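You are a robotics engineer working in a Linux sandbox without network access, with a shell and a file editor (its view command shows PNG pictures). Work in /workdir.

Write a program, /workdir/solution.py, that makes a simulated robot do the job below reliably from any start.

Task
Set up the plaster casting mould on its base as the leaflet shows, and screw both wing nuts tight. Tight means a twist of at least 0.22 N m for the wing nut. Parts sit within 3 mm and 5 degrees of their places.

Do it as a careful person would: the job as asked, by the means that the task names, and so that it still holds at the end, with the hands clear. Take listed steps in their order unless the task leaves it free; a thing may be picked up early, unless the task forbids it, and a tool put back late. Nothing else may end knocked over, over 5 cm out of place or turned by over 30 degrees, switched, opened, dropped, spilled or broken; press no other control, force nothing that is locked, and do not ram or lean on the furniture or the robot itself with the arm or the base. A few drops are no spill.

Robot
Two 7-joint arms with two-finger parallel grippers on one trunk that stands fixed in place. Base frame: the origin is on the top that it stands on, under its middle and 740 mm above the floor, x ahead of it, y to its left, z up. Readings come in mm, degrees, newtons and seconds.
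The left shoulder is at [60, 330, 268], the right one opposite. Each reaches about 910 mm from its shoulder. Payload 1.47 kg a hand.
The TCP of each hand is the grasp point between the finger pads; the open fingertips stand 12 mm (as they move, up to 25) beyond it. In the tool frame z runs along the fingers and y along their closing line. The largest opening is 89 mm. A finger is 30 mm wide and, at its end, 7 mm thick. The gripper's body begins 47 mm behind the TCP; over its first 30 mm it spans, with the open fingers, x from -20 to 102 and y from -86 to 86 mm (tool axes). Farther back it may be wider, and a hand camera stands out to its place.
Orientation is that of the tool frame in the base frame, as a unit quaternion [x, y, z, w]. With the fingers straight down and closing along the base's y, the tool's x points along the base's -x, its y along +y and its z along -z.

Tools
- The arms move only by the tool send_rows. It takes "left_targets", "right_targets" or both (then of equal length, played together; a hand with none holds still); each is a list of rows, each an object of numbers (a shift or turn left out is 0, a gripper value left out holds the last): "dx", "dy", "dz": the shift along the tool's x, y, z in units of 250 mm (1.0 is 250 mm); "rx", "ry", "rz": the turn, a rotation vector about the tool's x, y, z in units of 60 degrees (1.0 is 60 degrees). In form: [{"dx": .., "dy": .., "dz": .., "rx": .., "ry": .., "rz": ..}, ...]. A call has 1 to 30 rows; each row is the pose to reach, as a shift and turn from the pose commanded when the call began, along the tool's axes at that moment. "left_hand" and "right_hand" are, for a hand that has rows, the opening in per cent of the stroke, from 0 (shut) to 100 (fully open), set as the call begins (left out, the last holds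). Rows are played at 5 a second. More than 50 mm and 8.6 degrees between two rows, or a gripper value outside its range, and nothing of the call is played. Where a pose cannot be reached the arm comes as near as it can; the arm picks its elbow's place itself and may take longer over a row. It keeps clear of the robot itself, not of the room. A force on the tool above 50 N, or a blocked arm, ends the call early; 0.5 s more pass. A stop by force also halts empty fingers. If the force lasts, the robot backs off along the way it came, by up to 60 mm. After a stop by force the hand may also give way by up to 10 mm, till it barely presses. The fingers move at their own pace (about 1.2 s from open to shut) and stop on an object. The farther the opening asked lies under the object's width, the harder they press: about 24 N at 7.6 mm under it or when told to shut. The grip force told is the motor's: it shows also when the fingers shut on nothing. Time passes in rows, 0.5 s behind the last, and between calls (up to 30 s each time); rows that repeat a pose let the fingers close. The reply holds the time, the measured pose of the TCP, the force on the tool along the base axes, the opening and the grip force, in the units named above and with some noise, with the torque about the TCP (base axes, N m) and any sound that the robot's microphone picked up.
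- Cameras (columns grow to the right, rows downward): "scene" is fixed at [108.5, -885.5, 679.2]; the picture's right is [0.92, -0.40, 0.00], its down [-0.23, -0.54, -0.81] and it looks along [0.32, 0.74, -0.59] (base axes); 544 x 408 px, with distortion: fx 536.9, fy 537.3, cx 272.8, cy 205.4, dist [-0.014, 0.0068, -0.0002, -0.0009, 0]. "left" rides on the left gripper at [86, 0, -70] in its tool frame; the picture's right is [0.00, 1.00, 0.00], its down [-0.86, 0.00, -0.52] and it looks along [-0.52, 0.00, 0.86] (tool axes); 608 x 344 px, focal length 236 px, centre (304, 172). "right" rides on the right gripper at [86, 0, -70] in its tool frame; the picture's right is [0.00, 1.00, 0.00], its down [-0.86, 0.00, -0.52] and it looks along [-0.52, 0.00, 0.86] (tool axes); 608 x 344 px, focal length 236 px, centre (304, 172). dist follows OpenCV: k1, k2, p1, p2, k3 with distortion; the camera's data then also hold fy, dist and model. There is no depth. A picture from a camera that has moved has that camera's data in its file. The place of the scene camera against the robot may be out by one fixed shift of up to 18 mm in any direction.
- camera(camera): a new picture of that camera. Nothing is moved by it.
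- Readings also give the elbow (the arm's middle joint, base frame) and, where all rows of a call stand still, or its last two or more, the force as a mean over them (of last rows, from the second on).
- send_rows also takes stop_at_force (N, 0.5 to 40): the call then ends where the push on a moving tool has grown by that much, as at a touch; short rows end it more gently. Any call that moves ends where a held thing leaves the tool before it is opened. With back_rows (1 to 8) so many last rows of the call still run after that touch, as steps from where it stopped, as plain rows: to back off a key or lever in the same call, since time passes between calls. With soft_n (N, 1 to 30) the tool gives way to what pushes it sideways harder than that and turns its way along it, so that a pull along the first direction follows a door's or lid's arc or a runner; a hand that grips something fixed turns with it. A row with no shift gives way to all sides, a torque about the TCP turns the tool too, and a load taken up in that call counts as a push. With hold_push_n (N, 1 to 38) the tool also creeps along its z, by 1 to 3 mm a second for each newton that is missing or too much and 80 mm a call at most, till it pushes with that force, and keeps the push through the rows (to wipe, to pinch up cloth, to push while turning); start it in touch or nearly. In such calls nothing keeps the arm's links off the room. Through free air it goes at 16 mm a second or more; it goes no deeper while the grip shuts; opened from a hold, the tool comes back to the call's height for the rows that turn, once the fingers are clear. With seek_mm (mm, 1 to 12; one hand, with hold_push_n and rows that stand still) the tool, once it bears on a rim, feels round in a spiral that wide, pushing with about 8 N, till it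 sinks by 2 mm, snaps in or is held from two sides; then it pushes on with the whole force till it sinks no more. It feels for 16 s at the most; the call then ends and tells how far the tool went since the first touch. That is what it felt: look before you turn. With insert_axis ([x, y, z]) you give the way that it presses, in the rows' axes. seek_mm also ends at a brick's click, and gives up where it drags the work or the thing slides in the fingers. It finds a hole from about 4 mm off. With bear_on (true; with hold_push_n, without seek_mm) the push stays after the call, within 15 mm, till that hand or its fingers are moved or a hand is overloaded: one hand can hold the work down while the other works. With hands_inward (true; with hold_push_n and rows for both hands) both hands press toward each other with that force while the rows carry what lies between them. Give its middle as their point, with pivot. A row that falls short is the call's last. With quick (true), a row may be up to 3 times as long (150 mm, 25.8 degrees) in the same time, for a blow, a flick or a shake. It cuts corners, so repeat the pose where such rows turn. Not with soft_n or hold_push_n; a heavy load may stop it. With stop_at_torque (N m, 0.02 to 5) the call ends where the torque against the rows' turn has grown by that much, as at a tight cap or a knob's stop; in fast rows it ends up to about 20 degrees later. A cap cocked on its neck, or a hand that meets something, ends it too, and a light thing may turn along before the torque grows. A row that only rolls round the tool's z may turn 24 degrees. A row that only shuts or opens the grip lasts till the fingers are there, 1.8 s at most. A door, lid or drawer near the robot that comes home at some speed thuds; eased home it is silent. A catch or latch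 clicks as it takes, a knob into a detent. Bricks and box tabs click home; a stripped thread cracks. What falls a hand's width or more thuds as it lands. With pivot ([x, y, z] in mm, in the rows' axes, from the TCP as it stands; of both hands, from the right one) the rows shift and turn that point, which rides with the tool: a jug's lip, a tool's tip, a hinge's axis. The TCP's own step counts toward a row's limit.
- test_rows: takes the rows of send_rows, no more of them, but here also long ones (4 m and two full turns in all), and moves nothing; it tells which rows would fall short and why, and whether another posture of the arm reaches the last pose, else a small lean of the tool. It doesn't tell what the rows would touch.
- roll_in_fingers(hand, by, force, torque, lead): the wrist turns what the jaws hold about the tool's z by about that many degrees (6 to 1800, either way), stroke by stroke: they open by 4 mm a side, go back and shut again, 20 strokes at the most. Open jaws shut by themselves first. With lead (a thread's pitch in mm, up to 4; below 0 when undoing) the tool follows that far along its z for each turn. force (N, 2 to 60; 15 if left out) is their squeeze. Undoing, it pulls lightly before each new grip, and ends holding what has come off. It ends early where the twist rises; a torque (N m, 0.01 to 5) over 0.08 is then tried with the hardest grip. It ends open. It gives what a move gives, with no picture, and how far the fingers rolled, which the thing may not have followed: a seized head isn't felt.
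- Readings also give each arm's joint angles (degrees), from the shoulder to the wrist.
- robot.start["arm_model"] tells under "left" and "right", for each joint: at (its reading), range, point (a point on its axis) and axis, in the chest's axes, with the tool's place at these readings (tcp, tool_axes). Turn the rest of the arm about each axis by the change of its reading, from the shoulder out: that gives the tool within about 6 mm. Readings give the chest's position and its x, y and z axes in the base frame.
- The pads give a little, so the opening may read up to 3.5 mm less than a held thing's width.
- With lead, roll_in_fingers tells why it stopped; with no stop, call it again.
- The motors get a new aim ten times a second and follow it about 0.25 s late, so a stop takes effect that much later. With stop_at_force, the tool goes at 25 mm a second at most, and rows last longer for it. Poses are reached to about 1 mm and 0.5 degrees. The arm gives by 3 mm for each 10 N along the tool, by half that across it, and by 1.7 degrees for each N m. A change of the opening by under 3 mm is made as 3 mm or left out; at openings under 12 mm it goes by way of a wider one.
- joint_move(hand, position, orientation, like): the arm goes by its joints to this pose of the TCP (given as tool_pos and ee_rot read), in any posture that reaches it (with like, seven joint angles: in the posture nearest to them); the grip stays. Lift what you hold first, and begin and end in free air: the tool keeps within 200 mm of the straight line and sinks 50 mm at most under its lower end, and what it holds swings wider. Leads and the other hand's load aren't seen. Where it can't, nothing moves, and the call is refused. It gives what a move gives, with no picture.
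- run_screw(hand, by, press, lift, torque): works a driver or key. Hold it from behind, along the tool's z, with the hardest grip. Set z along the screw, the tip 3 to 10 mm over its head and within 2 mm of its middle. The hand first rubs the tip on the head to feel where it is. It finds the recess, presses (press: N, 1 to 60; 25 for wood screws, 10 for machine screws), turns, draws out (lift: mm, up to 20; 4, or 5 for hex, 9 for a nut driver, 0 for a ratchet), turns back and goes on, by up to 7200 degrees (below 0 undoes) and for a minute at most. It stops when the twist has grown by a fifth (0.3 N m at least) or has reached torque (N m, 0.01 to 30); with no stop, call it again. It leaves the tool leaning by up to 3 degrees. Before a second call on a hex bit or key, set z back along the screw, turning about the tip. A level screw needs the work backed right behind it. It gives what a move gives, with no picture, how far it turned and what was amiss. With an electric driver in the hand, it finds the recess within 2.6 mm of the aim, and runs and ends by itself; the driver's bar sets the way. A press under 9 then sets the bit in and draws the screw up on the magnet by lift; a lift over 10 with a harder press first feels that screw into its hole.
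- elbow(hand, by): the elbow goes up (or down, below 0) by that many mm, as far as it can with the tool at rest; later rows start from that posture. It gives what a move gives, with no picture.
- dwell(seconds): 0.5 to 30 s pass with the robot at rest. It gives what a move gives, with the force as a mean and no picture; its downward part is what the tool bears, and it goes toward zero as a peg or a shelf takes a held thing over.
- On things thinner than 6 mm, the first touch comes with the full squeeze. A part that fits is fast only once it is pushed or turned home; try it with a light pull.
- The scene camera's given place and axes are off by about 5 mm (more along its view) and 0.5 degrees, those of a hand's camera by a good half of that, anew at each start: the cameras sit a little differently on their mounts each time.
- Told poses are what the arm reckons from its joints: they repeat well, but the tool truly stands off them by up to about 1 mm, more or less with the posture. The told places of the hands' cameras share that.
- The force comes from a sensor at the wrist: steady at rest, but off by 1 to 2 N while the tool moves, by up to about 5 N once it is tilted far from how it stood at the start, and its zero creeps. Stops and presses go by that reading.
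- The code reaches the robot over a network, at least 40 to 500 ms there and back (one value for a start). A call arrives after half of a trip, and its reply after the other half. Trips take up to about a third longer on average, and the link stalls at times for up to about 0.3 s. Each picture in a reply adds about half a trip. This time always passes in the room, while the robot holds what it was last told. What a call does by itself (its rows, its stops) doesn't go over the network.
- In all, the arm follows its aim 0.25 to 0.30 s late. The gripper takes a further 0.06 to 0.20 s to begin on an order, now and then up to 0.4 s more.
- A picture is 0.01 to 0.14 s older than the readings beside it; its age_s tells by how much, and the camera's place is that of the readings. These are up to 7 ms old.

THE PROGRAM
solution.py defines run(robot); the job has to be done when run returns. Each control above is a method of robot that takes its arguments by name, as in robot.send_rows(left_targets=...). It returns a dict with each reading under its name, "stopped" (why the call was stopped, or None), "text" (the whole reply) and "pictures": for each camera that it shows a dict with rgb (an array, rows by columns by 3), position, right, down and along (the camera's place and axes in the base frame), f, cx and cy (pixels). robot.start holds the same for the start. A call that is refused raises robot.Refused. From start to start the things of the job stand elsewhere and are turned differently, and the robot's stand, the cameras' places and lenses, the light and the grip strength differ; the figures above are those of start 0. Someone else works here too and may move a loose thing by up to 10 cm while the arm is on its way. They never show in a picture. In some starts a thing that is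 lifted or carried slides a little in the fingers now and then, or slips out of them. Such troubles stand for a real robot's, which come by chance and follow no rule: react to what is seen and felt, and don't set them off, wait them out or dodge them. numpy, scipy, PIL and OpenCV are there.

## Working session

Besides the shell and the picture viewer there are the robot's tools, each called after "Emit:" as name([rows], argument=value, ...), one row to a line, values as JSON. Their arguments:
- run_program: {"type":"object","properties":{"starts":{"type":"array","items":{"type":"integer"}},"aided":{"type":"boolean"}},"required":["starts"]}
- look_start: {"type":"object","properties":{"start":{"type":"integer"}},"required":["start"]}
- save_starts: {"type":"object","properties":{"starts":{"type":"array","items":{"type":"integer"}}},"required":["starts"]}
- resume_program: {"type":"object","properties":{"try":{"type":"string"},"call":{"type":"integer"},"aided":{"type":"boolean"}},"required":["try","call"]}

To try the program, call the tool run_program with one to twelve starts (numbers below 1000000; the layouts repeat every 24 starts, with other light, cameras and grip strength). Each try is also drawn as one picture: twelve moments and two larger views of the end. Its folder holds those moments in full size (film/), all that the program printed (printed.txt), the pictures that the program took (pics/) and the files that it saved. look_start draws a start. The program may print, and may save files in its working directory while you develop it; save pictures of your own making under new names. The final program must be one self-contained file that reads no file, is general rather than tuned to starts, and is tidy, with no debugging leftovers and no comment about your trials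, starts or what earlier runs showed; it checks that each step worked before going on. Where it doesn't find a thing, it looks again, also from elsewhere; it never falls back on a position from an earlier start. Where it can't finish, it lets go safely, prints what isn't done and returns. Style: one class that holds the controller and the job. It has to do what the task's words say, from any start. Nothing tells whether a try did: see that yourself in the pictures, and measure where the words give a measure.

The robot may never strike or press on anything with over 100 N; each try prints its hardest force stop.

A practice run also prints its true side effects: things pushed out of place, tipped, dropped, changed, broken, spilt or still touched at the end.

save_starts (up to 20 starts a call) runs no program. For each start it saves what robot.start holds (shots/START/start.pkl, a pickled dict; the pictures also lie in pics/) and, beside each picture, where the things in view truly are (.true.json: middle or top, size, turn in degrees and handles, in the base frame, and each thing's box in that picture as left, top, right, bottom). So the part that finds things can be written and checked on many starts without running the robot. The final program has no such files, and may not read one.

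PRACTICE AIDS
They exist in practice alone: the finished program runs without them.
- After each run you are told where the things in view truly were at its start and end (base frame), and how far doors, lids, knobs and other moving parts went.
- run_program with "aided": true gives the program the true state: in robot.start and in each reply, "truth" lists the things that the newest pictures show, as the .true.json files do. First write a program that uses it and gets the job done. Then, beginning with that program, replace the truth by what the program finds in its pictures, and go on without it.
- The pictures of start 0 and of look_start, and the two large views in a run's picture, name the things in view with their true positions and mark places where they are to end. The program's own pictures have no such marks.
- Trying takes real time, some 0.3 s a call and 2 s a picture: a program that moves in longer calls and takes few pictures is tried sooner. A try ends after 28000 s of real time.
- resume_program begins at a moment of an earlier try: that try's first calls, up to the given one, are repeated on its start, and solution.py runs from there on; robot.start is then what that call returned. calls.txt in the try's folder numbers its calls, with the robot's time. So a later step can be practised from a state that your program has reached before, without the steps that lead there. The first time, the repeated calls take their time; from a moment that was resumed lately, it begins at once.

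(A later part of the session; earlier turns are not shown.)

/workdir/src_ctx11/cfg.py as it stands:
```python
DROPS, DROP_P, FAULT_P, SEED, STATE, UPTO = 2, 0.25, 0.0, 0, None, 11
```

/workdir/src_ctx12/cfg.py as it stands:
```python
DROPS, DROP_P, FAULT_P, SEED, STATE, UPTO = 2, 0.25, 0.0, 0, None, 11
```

View /tmp/m.png

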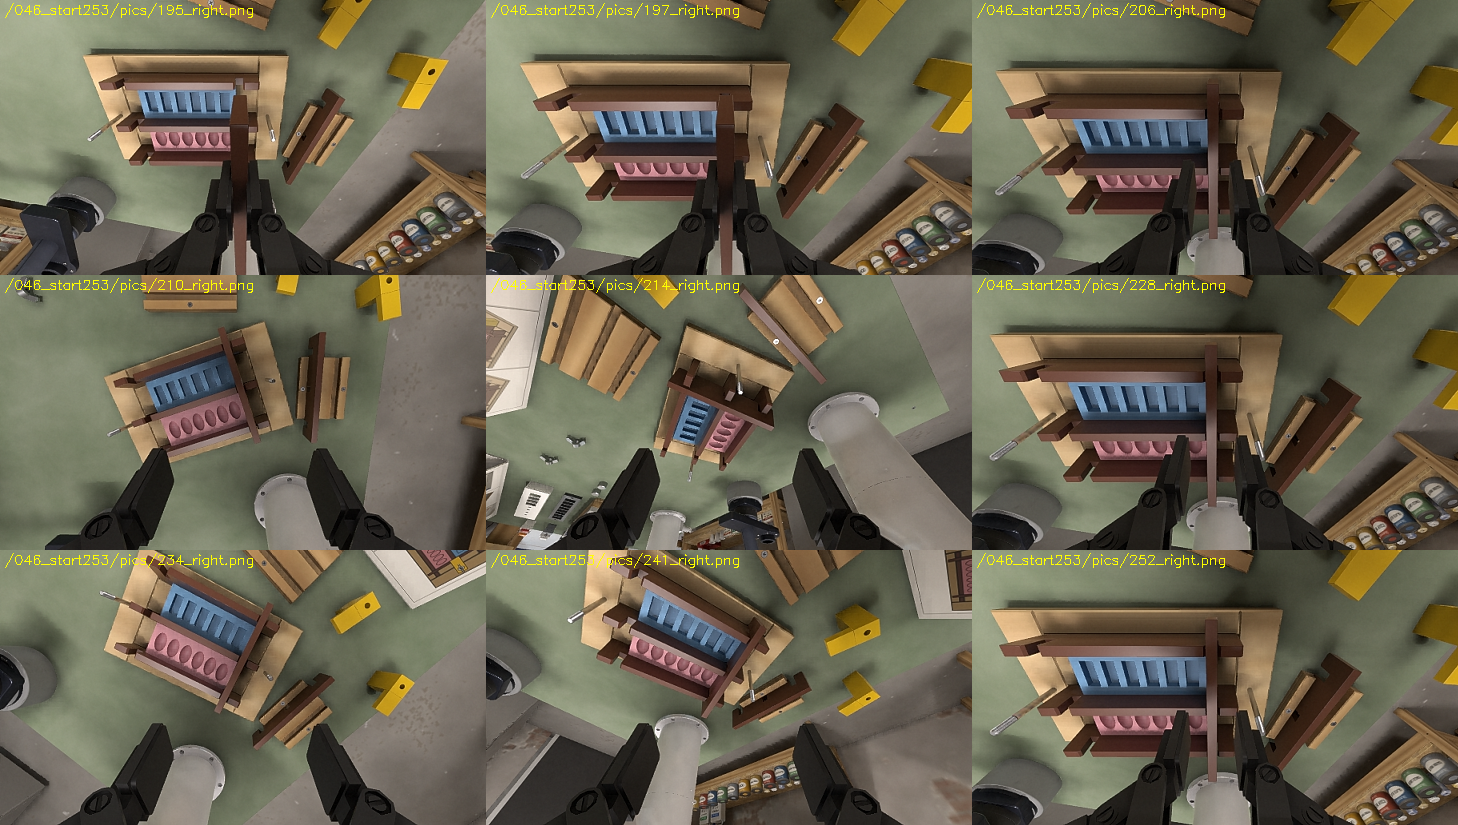

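View /tmp/m2.png

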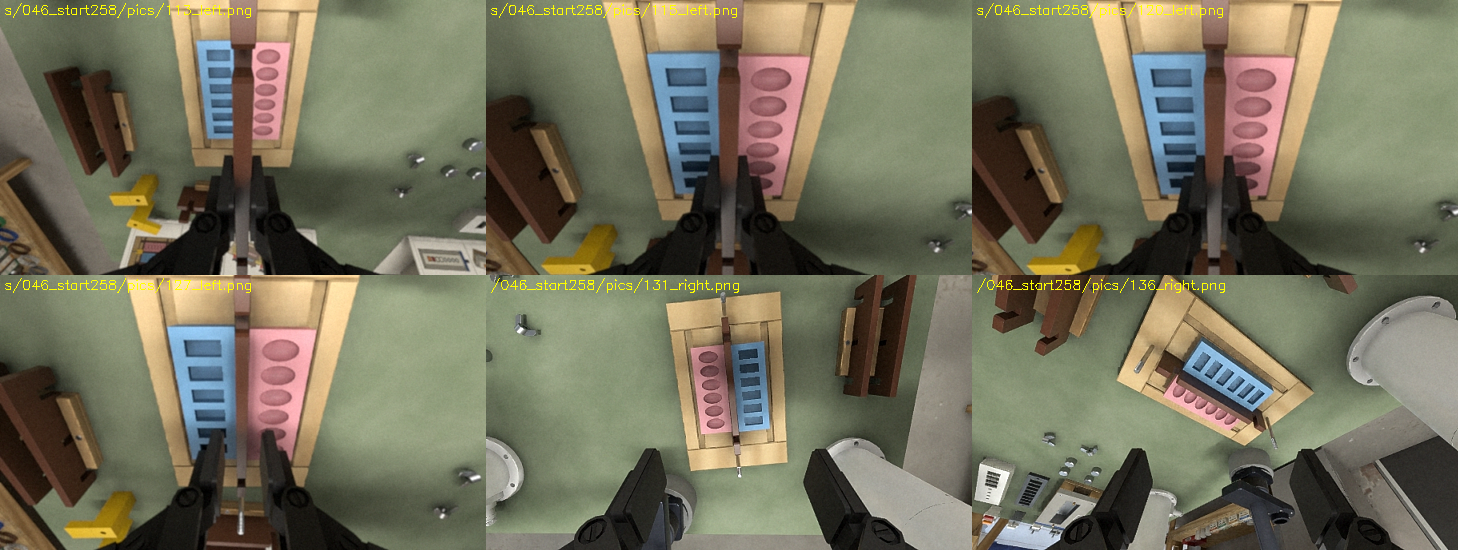

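```bash
cd /workdir; cp solution.py final_045.py; cat src/dev.py; sed -n 1,84p src/main.py; echo "DROPS, DROP_P, FAULT_P, SEED, STATE, UPTO = 0, 0.0, 0.0, 0, None, 11" > src/cfg.py; python build.py dev cfg main; cat sh.sh
```

```text
# ================= development hooks
import pickle as _pk, time as _time, sys as _sys
np.set_printoptions(precision=2, suppress=True, linewidth=200)
class Tap:
    """records every call and reply"""
    def __init__(s, robot):
        s.r = robot; s.start = robot.start; s.Refused = robot.Refused; s.f = open('log.pkl', 'wb'); s.n = 0; s.truth = robot.start.get('truth')
        s.dump(('start', {}, robot.start))
    def dump(s, rec):
        name, kw, rep = rec
        if isinstance(rep, dict) and rep.get('pictures'):
            rep = dict(rep, pictures={c: dict(p, rgb=cv2.imencode('.png', p['rgb'])[1]) for c, p in rep['pictures'].items()})
        _pk.dump((name, kw, rep), s.f); s.f.flush()
    def __getattr__(s, name):
        def call(**kw):
            try: rep = getattr(s.r, name)(**kw)
            except s.Refused as e:
                print('   REFUSED', name, e); s.dump((name, kw, str(e))); raise
            s.n += 1
            s.dump((name, kw, rep))
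            if name == 'camera': s.truth = rep.get('truth')
            odd = [l for l in rep['text'].split('\n') if not l.startswith(('left_', 'right_', 'chest', 't:', 'left joints', 'right joints'))
                   and 'stops so far' not in l and 'changed by as much' not in l and 'grew by the amount' not in l] if name not in ('camera','test_rows') else []
            if odd: print('   #%d t=%s' % (s.n, rep.get('t')), name, [o[:230] for o in odd])
            return rep
        return call
def _ps(T): return np.r_[T[:3,3],heading(T)].round(1)
def _tilt(T): return np.degrees(np.arccos(np.clip(T[2,2],-1,1)))
class Dev(MouldSetter):
    drops=0; fuse=None; faults=()
    def note(s, what, *a):
        n='#%d'%s.robot.n
        if what=='find':
            part,poses,scores=a
            o=np.argsort(scores)[::-1][:3]
            s.lastfind='%s %s'%(part.kind.name,np.array(scores)[o])
            who=_sys._getframe(2).f_code.co_name
            if who!='follow' or not len(o) or max(scores)<part.kind.sure:
                print(n,'find' if who=='spot' else 'FIND',part.kind.name,'; '.join('%s tilt%.0f %.2f'%(_ps(poses[i]),_tilt(poses[i]),scores[i]) for i in o[:1]),np.array(scores)[o[1:]])
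        elif what=='held':
            load,view=a
            print(n,'held',step_of(inverse(view.tool)@load.part.pose@inverse(load.held)).round(1))
        elif what=='follow': print(n,'   follow',_ps(a[0].pose),'%.2f'%a[1],s.lastfind)
        elif what in('peck','firm','wiggle','seek'): print(n,what,'short %.1f'%a[1],s.reading[a[0].hand+'_wrist_force'])
        elif what=='confirm': print(n,'CONFIRM',a[0].kind.name,step_of(a[1]).round(1),'q%.2f'%a[2],'t',s.reading['t'])
        elif what=='twist': print(n,'twist',a[1])
        elif what=='inspect': print(n,'INSPECT',np.array(a[1]))
        else: print(n,what,_ps(s.tool(a[0])),s.reading[a[0]+'_wrist_force'],s.reading[a[0]+'_wrist_torque'],s.gap(a[0]))
    def take(s,way):
        print('TAKE',way.part.kind.name,way.hand,'grip',step_of(way.grip.pose@DOWN).round(),'gap',way.gap,'cost %.1f'%way.cost,'#%d'%s.robot.n)
        s.fuse=None
        got=MouldSetter.take(s,way)
        if got and s.drops<DROPS and s.rng.random()<DROP_P: s.fuse=s.rng.integers(0,5)
        return got
    def check_load(s):
        if s.load and s.fuse is not None:
            s.fuse-=1
            if s.fuse<0:
                s.fuse=None; s.drops+=1; h=s.load.hand
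                print('#%d'%s.robot.n,'INJECTED DROP',s.load.part.kind.name,_ps(s.tool(h)))
                for gap in (s.load.grip.width+6,0): s.reading=s.robot.send_rows(**{h+'_targets':[dict(dx=0)],h+'_hand':float(100*gap/FULL_GAP)})
        MouldSetter.check_load(s)
    def save(s):
        names={id(v):k for k,v in globals().items() if k.isupper() and isinstance(v,Record)}
        L=s.load and {**vars(s.load),'part':[i for i,p in enumerate(s.parts) if p is s.load.part][0]}
        _pk.dump((s.robot.n,dict(parts=[(p.pose,p.seat,p.lost) for p in [s.base,*s.parts]],misfit=s.misfit,bench=s.bench,camera=s.camera,aim=s.aim,
            parked=s.parked,load=L,fixtures=[(names[id(a)],b) for a,b in s.fixtures])),open('states.pk','ab'))
    def tidy_up(s):
        s.save(); MouldSetter.tidy_up(s)
    def fetch(s,*a):
        s.save(); MouldSetter.fetch(s,*a)
    def inspect(s,v):
        s.save(); return MouldSetter.inspect(s,v)
    def fault(s,name,p):
        hit=name not in s.faults and s.rng.random()<p*FAULT_P
        if hit: s.faults+=(name,); print('#%d'%s.robot.n,'INJECTED',name)
        return hit
    def roll_back(s,hand,goal):
        MouldSetter.roll_back(s,hand,goal)
        if s.fault('loose',0.08): s.lose([p for p in s.parts if p.kind is WING_NUT and p.seat is None and p.pose is not None and p.pose[2,3]>60][0]); raise RuntimeError('injected loose')
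    def press_home(s,*a):
        if s.fault('insert',0.15): raise RuntimeError('injected insert')
        return MouldSetter.press_home(s,*a)
    def confirm(s,hand,part,seat):
        if s.fault('confirm',0.15): s.lose(part,s.base.pose@seat); raise RuntimeError('injected confirm')
        return MouldSetter.confirm(s,hand,part,seat)
    def leaflet_steps(s): return MouldSetter.leaflet_steps(s)[:UPTO]
    def lose(s,part,pose=None):
        MouldSetter.lose(s,part,pose); print('#%d'%s.robot.n,'LOSE',part.kind.name,None if part.lost is None else _ps(part.lost))
    def hand_over(s,m):
        print('#%d'%s.robot.n,'HANDOVER',len(m),'cost %.1f'%m[0].cost); return MouldSetter.hand_over(s,m)
def run(robot):
    t0=_time.time()
    if STATE:
        d=_pk.load(open('/workdir/data/state_%s.pk'%STATE,'rb'))
        robot.start={**d['start'],**robot.start,'pictures':d['start']['pictures']}
    job = Dev(Tap(robot)); job.rng=np.random.default_rng(int(robot.start['pictures']['scene']['rgb'].sum())%100000+SEED)
    if STATE:
        d=_pk.load(open('/workdir/data/state_%s.pk'%STATE,'rb'))
        for p,(p.pose,p.seat,p.lost) in zip([job.base,*job.parts],d['parts']): pass
        job.misfit,job.bench,job.camera,job.aim,job.parked=(d[k] for k in('misfit','bench','camera','aim','parked'))
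        job.fixtures=[(globals()[a],b) for a,b in d['fixtures']]; job.overview=[Record(maps={},**v) for v in d['overview']]
        job.load=d['load'] and Record(**{**d['load'],'part':job.parts[d['load']['part']]}); job.steps=job.leaflet_steps()[:UPTO]
    out=_sys.stdout; _sys.stdout=open('log.txt','w',buffering=1)
    try: job.do_job()
    except Exception:
        import traceback; traceback.print_exc(file=_sys.stdout); print('CRASH',file=out)
    _sys.stdout=out
    L=open('log.txt').read()
    print('END t',job.reading['t'],'real',round(_time.time()-t0),'cpu',round(_time.process_time()),'setbacks',L.count('Setback'),'drops',job.drops,L.strip().split('\n')[-1][:80])
#!/bin/bash
# compact log
grep -v -E "follow|^#[0-9]+ find|^  File|^    |Traceback" runs/$1/log.txt | grep -v -E "held \[( *-?0\.[0-9 ]?)+\]" | sed -E 's/ +/ /g; s/\[-?[0-9.]+, -?[0-9.]+, -?[0-9.]+\]$//; s/ grip \[/ [/; s/ t [0-9.]+$//' | cut -c1-150 | awk '{ if ($0 ~ /^TAKE/) printf "\n%s", $0; else printf " | %s", $0 } END {print ""}' | sed -E 's/ short//g; s/CONFIRM [a-z ]+/OK/g' | cut -c1-${2:-700}
```

Emit:
run_program(starts=[253,258,247], aided=true)

```text
start 253: the program ran to its end; ended at 1125 s after 594 calls; force stops 0; side effects: none; picture: runs/047_start253/film.png
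truly, at the start (base frame, mm): mould base middle [257.0, -169.0, 44.0], turned 109.0 degrees; pink bead mould middle [265.0, 27.0, 10.0], turned 0.0 degrees; blue dentil mould middle [141.0, 140.0, 10.0], turned 108.0 degrees; long board middle [417.0, -165.0, 31.0], turned -90.0 degrees; long board middle [457.0, -165.0, 31.0], turned -90.0 degrees; long board middle [497.0, -165.0, 31.0], turned -90.0 degrees; end board middle [280.0, -354.0, 28.0], turned 0.0 degrees; clamp block middle [438.0, -305.0, 27.0], turned 170.0 degrees; end board middle [280.0, -396.0, 28.0], turned 0.0 degrees; clamp block middle [406.0, -436.0, 27.0], turned -166.0 degrees; wing nut middle [426.0, 82.0, 8.0], turned 21.0 degrees; wing nut middle [455.0, 196.0, 8.0], turned 13.0 degrees; mould leaflet middle [622.0, -164.0, 133.0], turned -89.0 degrees
truly, at the end (base frame, mm): mould base middle [260.0, -172.0, 44.0], turned 107.0 degrees; pink bead mould middle [232.0, -181.0, 28.0], turned -73.0 degrees; blue dentil mould middle [288.0, -163.0, 28.0], turned 107.0 degrees; long board middle [205.0, -190.0, 38.0], turned 107.0 degrees; long board middle [316.0, -155.0, 38.0], turned -73.0 degrees; long board middle [260.0, -172.0, 38.0], turned 107.0 degrees; end board middle [239.0, -105.0, 40.0], turned 17.0 degrees; clamp block middle [230.0, -80.0, 45.0], turned -73.0 degrees; end board middle [282.0, -240.0, 40.0], turned 17.0 degrees; clamp block middle [289.0, -265.0, 45.0], turned 107.0 degrees; wing nut middle [293.0, -279.0, 82.0], turned 102.0 degrees; wing nut middle [226.0, -65.0, 82.0], turned -73.0 degrees; dimmer knob middle [320.0, 294.0, 7.0], turned -90.0 degrees; grid frame middle [363.0, 494.0, 4.0], turned -90.0 degrees; cover plate middle [447.0, 487.0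, 10.0], turned -90.0 degrees; dimmer knob middle [320.0, 240.0, 7.0], turned -90.0 degrees
END t 1124.9 real 873 cpu 165 setbacks 2 drops 0 The mould is set up and both wing nuts are tight.

start 258: the program ran to its end; ended at 1230 s after 544 calls; force stops 0; side effects: none; picture: runs/047_start258/film.png
truly, at the start (base frame, mm): mould base middle [208.0, -114.0, 44.0], turned 6.0 degrees; pink bead mould middle [158.0, 38.0, 10.0], turned -7.0 degrees; blue dentil mould middle [99.0, 151.0, 10.0], turned -89.0 degrees; long board middle [417.0, -115.0, 31.0], turned -90.0 degrees; long board middle [457.0, -115.0, 31.0], turned -90.0 degrees; long board middle [497.0, -115.0, 31.0], turned -90.0 degrees; end board middle [280.0, -304.0, 28.0], turned 0.0 degrees; clamp block middle [408.0, -291.0, 27.0], turned -83.0 degrees; end board middle [280.0, -346.0, 28.0], turned 0.0 degrees; clamp block middle [483.0, -278.0, 27.0], turned 63.0 degrees; wing nut middle [378.0, 229.0, 8.0], turned -77.0 degrees; mould leaflet middle [624.0, -115.0, 133.0], turned -90.0 degrees
truly, at the end (base frame, mm): mould base middle [210.0, -112.0, 44.0], turned 5.0 degrees; pink bead mould middle [208.0, -84.0, 28.0], turned 5.0 degrees; blue dentil mould middle [213.0, -142.0, 28.0], turned -175.0 degrees; long board middle [211.0, -113.0, 38.0], turned -175.0 degrees; long board middle [206.0, -55.0, 38.0], turned 5.0 degrees; long board middle [216.0, -170.0, 38.0], turned 5.0 degrees; end board middle [141.0, -119.0, 40.0], turned 95.0 degrees; clamp block middle [307.0, -104.0, 45.0], turned -174.0 degrees; end board middle [281.0, -107.0, 40.0], turned -85.0 degrees; clamp block middle [114.0, -121.0, 45.0], turned 5.0 degrees; wing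 nut middle [322.0, -102.0, 82.0], turned -39.0 degrees; wing nut middle [99.0, -123.0, 82.0], turned -80.0 degrees; dimmer knob middle [320.0, 344.0, 7.0], turned -90.0 degrees; dimmer knob middle [260.0, 344.0, 7.0], turned -90.0 degrees; dimmer knob middle [320.0, 290.0, 7.0], turned -90.0 degrees; dimmer knob middle [260.0, 290.0, 7.0], turned -90.0 degrees
END t 1229.4 real 907 cpu 161 setbacks 1 drops 0 The mould is set up and both wing nuts are tight.

start 247: the program ran to its end; ended at 1065 s after 570 calls; force stops 0; side effects: none; picture: runs/047_start247/film.png
truly, at the start (base frame, mm): mould base middle [237.0, -166.0, 44.0], turned -87.0 degrees; pink bead mould middle [228.0, 21.0, 10.0], turned -3.0 degrees; blue dentil mould middle [179.0, 141.0, 10.0], turned -80.0 degrees; long board middle [417.0, -165.0, 31.0], turned -90.0 degrees; long board middle [457.0, -165.0, 31.0], turned -90.0 degrees; long board middle [497.0, -165.0, 31.0], turned -90.0 degrees; end board middle [280.0, -354.0, 28.0], turned 0.0 degrees; clamp block middle [423.0, -338.0, 27.0], turned 114.0 degrees; end board middle [280.0, -396.0, 28.0], turned 0.0 degrees; clamp block middle [478.0, -443.0, 27.0], turned 57.0 degrees; wing nut middle [370.0, -45.0, 8.0], turned -124.0 degrees; wing nut middle [383.0, 119.0, 8.0], turned 153.0 degrees; mould leaflet middle [618.0, -155.0, 133.0], turned -91.0 degrees
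truly, at the end (base frame, mm): mould base middle [237.0, -164.0, 44.0], turned -87.0 degrees; pink bead mould middle [208.0, -165.0, 28.0], turned -87.0 degrees; blue dentil mould middle [266.0, -162.0, 28.0], turned 93.0 degrees; long board middle [237.0, -163.0, 38.0], turned -87.0 degrees; long board middle [295.0, -160.0, 38.0], turned -87.0 degrees; long board middle [179.0, -166.0, 38.0], turned 93.0 degrees; end board middle [233.0, -92.0, 40.0], turned -177.0 degrees; clamp block middle [233.0, -68.0, 45.0], turned -87.0 degrees; end board middle [241.0, -234.0, 40.0], turned 3.0 degrees; clamp block middle [242.0, -260.0, 45.0], turned 93.0 degrees; wing nut middle [231.0, -52.0, 82.0], turned 52.0 degrees; wing nut middle [243.0, -276.0, 82.0], turned -132.0 degrees; dimmer knob middle [320.0, 294.0, 7.0], turned -90.0 degrees; grid frame middle [363.0, 494.0, 4.0], turned -90.0 degrees; cover plate middle [447.0, 487.0, 10.0], turned -90.0 degrees; dimmer knob middle [320.0, 240.0, 7.0], turned -90.0 degrees
END t 1065.4 real 847 cpu 150 setbacks 0 drops 0 The mould is set up and both wing nuts are tight.
```

```bash
cd /workdir; cp final_045.py solution.py; ./sh.sh 047_start253 1100 | head -14; echo; ./sh.sh 047_start258 500 | head -5; grep -h "CONFIRM" runs/04[02]_*/log.txt | awk '{k=$3; for(i=1;i<=NF;i++) if($i ~ /^q/) print k, substr($i,2)}' | sort -k1,1 -k2,2n | awk '{a[$1]=a[$1]" "$2; n[$1]++} END{for(k in a) print k, n[k], substr(a[k],1,70)}'
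```

```text
TAKE blue mould right [-0. 0. 25. 0. -0. 0.] gap 69 cost 6.6 #33 | #51 peck 0.7  | #55 OK[-0.4 -0.3 0.9 -0. -0. -0.1] q0.72
TAKE pink mould right [-0. 0. 31. 0. -0. 0.] gap 69 cost 15.2 #55 | #73 peck 5.3  | #77 peck 4.6  | #81 OK[-1.3 -0.3 1.4 -0. 0.2 -0.1] q0.66
TAKE long board right [ 0. -0. 54. 0. -0. 180.] gap 31 cost 6.3 #81 | #95 held [ 1.1 0. -0.2 0. 0. 0.1] | #99 peck 0.0  | #100 firm 0.0  | #103 OK[ 0.8 -0.1 0.5 -0. 0. 0. ] q0.50
TAKE long board right [-0. 0. 54. 0. -0. 0.] gap 31 cost 8.5 #103 | #117 held [-0.1 0. 3.1 0. 0.1 0.2] | #123 peck 4.2  | #124 firm 2.4  | #125 wiggle 0.4  | #126 firm 0.4  | #129 OK[-1.3 0. 0.5 -0. -0.1 -0.3] q0.56
TAKE long board right [-0. 0. 54. 0. -0. 0.] gap 31 cost 5.4 #129 | #145 held [ 0.3 -0.1 4.5 -0. 0.4 0.1] | #149 peck 1.1  | #150 firm 1.1  | #151 wiggle 1.2  | #152 firm 1.1  | #155 OK[-0.2 0.8 0.5 0. 0. -0. ] q0.54
TAKE end board right [ 29. -0. 49. 0. -0. 180.] gap 31 cost 9.1 #155 | #173 peck 20.2  | #174 firm -0.7  | #177 OK[-0.6 -1.5 0.3 0. 0.1 0.2] q0.52
TAKE end board right [ 29. -0. 49. 0. -0. 180.] gap 31 cost 9.4 #177 | #191 held [-0.6 -0. 0.2 -0. 4.3 0.1] | #197 peck 1.0  | #198 firm 0.7  | #201 OK[ 1.5 -0.6 0.9 -0. -0.4 -0.2] q0.56
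TAKE clamp right [ 6. -0. 59. 0. -0. 180.] gap 46 cost 5.6 #201 | #219 peck -0.7  | #222 OK[ 0.6 0. 1. 0. -0.2 -0.1] q0.69
TAKE clamp right [ 6. 0. 59. 0. -0. 0.] gap 46 cost 5.6 #222 |  #233 t=469.3 send_rows ['stopped in row 5 (right hand): the held thing left the tool; the commanded pose is now the measured one'] | #234 LOSE clamp [ 453.5 -309.3 119.1 170.1] | Setback: the clamp slipped out of the fingers | #248 FIND clamp [ 428.8 -290.9 0.7 -161.8] tilt0 0.87 [0.87 0.87]
TAKE clamp right [ 6. 0. 59. 0. -0. 0.] gap 46 cost 5.6 #248 | #261 held [ 1. -0. -0.1 0. 0. 0. ] | #265 peck 0.4  | #268 OK[-0.3 -0.1 1.3 0. 0.1 -0.3] q0.71
TAKE wing nut right [ 0. 17. 16. -69. 69. 69.] gap 58 cost 4.7 #268 | #284 held [-0. -0. -0. -0. -0. 1.]
TAKE wing nut right [-0. 0. 27. 0. -0. 0.] gap 38 cost 5.5 #288 | #294 FIND wing nut [411.8 33.2 0. 4.3] tilt0 0.64 [0.53 0.44] | #294 LOSE wing nut [388.3 -15.3 -0. 0.2] | Setback: the wing nut is not where it was | #308 FIND wing nut [410.8 32. 0.2 6.1] tilt1 0.95 [0.95 0.95]
TAKE wing nut right [ 0. -0. 27. 0. -0. 180.] gap 38 cost 5.5 #308 | #321 held [-0.4 -1.1 0. 0. -0. 1.1] | #323 held [-0.1 -0. 0. -0. 0. 1. ] | #325 peck -0.5  | #326 stroke [ 294.1 -278. 104.3 -9.5] [-0.5, -1.6, 3.0] [0.14, 0.12, 0.02] 15.1 | #331 stroke [ 294. -277.9 102.6 -9.6] [-1.3, 2.3, 0.8] [0.19, 0.08, 0.04] 15.1 | #336 stroke [ 295.2 -279.4 101.7 -9.4] [0.9, -1.6, -0.1] [0.17, 0.09, 0.04] 15.1 | #341 stroke [ 294.8 -279.4 101.8 -9.8] [0.0, -1.2, 0.0] [0.14, -0.02, 0.03] 15.1 | #346 stroke [ 295. -279.4 102.2 -10. ] [0.9, -0.9, -0.1] [0.13, 0.11, 0.01] 15.1 | #351 stroke [ 295.5 -279.2 100.9 -10. ] [0.2, -0.9, 0.3] [0.2, -0.01, 0.01] 15.1 | #356 stroke [ 295.6 -279.3 100.6 -9.8] [1.0, -1.2, 0.0] [0.06, 0.17, -0.01] 15.1 | #361 stroke [ 295. -279.6 99.9 -9.6] [2.0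, -0.1, -0.2] [0.1, 0.14, 0.0] 15.1 | #366 stroke [ 295.2 -279.5 99.9 -9.8] [0.5, -1.0, -0.4] [0.13, 0.03, 0.0] 15.1 | #371 stroke [ 295.2 -279.4 99.8 -10. ] [0.8, -0.9, -0.4] [0.23, 0.03, -0.03] 15.1 | #376 stroke [ 294.9 -279.2 99.6 -10. ] [0.8, 0.1, -0.3] [0.18, 0.13, -0.01] 15.1 | #381 stroke [ 295.6 -279.3 99.9 -


TAKE blue mould left [-25. 0. 25. 0. -0. 0.] gap 69 cost 12.3 #33 | #50 peck 0.3  | #54 OK[-1.3 -1. 0.9 0. -0.1 -0.1] q0.64
TAKE pink mould left [-0. 0. 31. 0. -0. 0.] gap 69 cost 11.9 #54 | #72 peck 3.4  | #76 OK[-0.8 -1.2 1. -0. 0.1 -0.1] q0.63
TAKE long board left [-0. 0. 54. 0. -0. 0.] gap 31 cost 6.3 #76 | #94 peck -0.1  | #95 firm -0.1  | #98 OK[ 1.7 -0.3 -0.9 -0. 0.1 0.1] q0.38
TAKE long board left [ 0. -0. 54. 0. -0. 180.] gap 31 cost 6.4 #98 | #112 held [-0.8 -0. 7.6 -0. -0.1 0.1] | #121 peck 3.2  | #122 firm 1.1  | #123 wiggle -0.3  | #124 firm -0.4  | #127 OK[ 0.6 0. 0.6 0. 0.2 -0.1] q0.42
end 40  0.44 0.44 0.45 0.45 0.46 0.47 0.47 0.48 0.50 0.52 0.52 0.52 0.52 0.52
pink 20  0.63 0.63 0.66 0.66 0.67 0.68 0.68 0.68 0.68 0.68 0.68 0.69 0.70 0.71
long 59  0.40 0.41 0.42 0.42 0.42 0.43 0.44 0.44 0.45 0.45 0.46 0.46 0.46 0.47
clamp 40  0.44 0.45 0.45 0.46 0.51 0.52 0.55 0.56 0.56 0.58 0.58 0.58 0.59 0.61
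blue 19  0.64 0.65 0.68 0.68 0.70 0.70 0.71 0.72 0.72 0.72 0.73 0.73 0.73 0.74
```

```bash
cd /workdir; md5sum solution.py runs/046_start260/solution.py
```

```text
800363d145e07b022ff4e688a7cba86d  solution.py
800363d145e07b022ff4e688a7cba86d  runs/046_start260/solution.py
```

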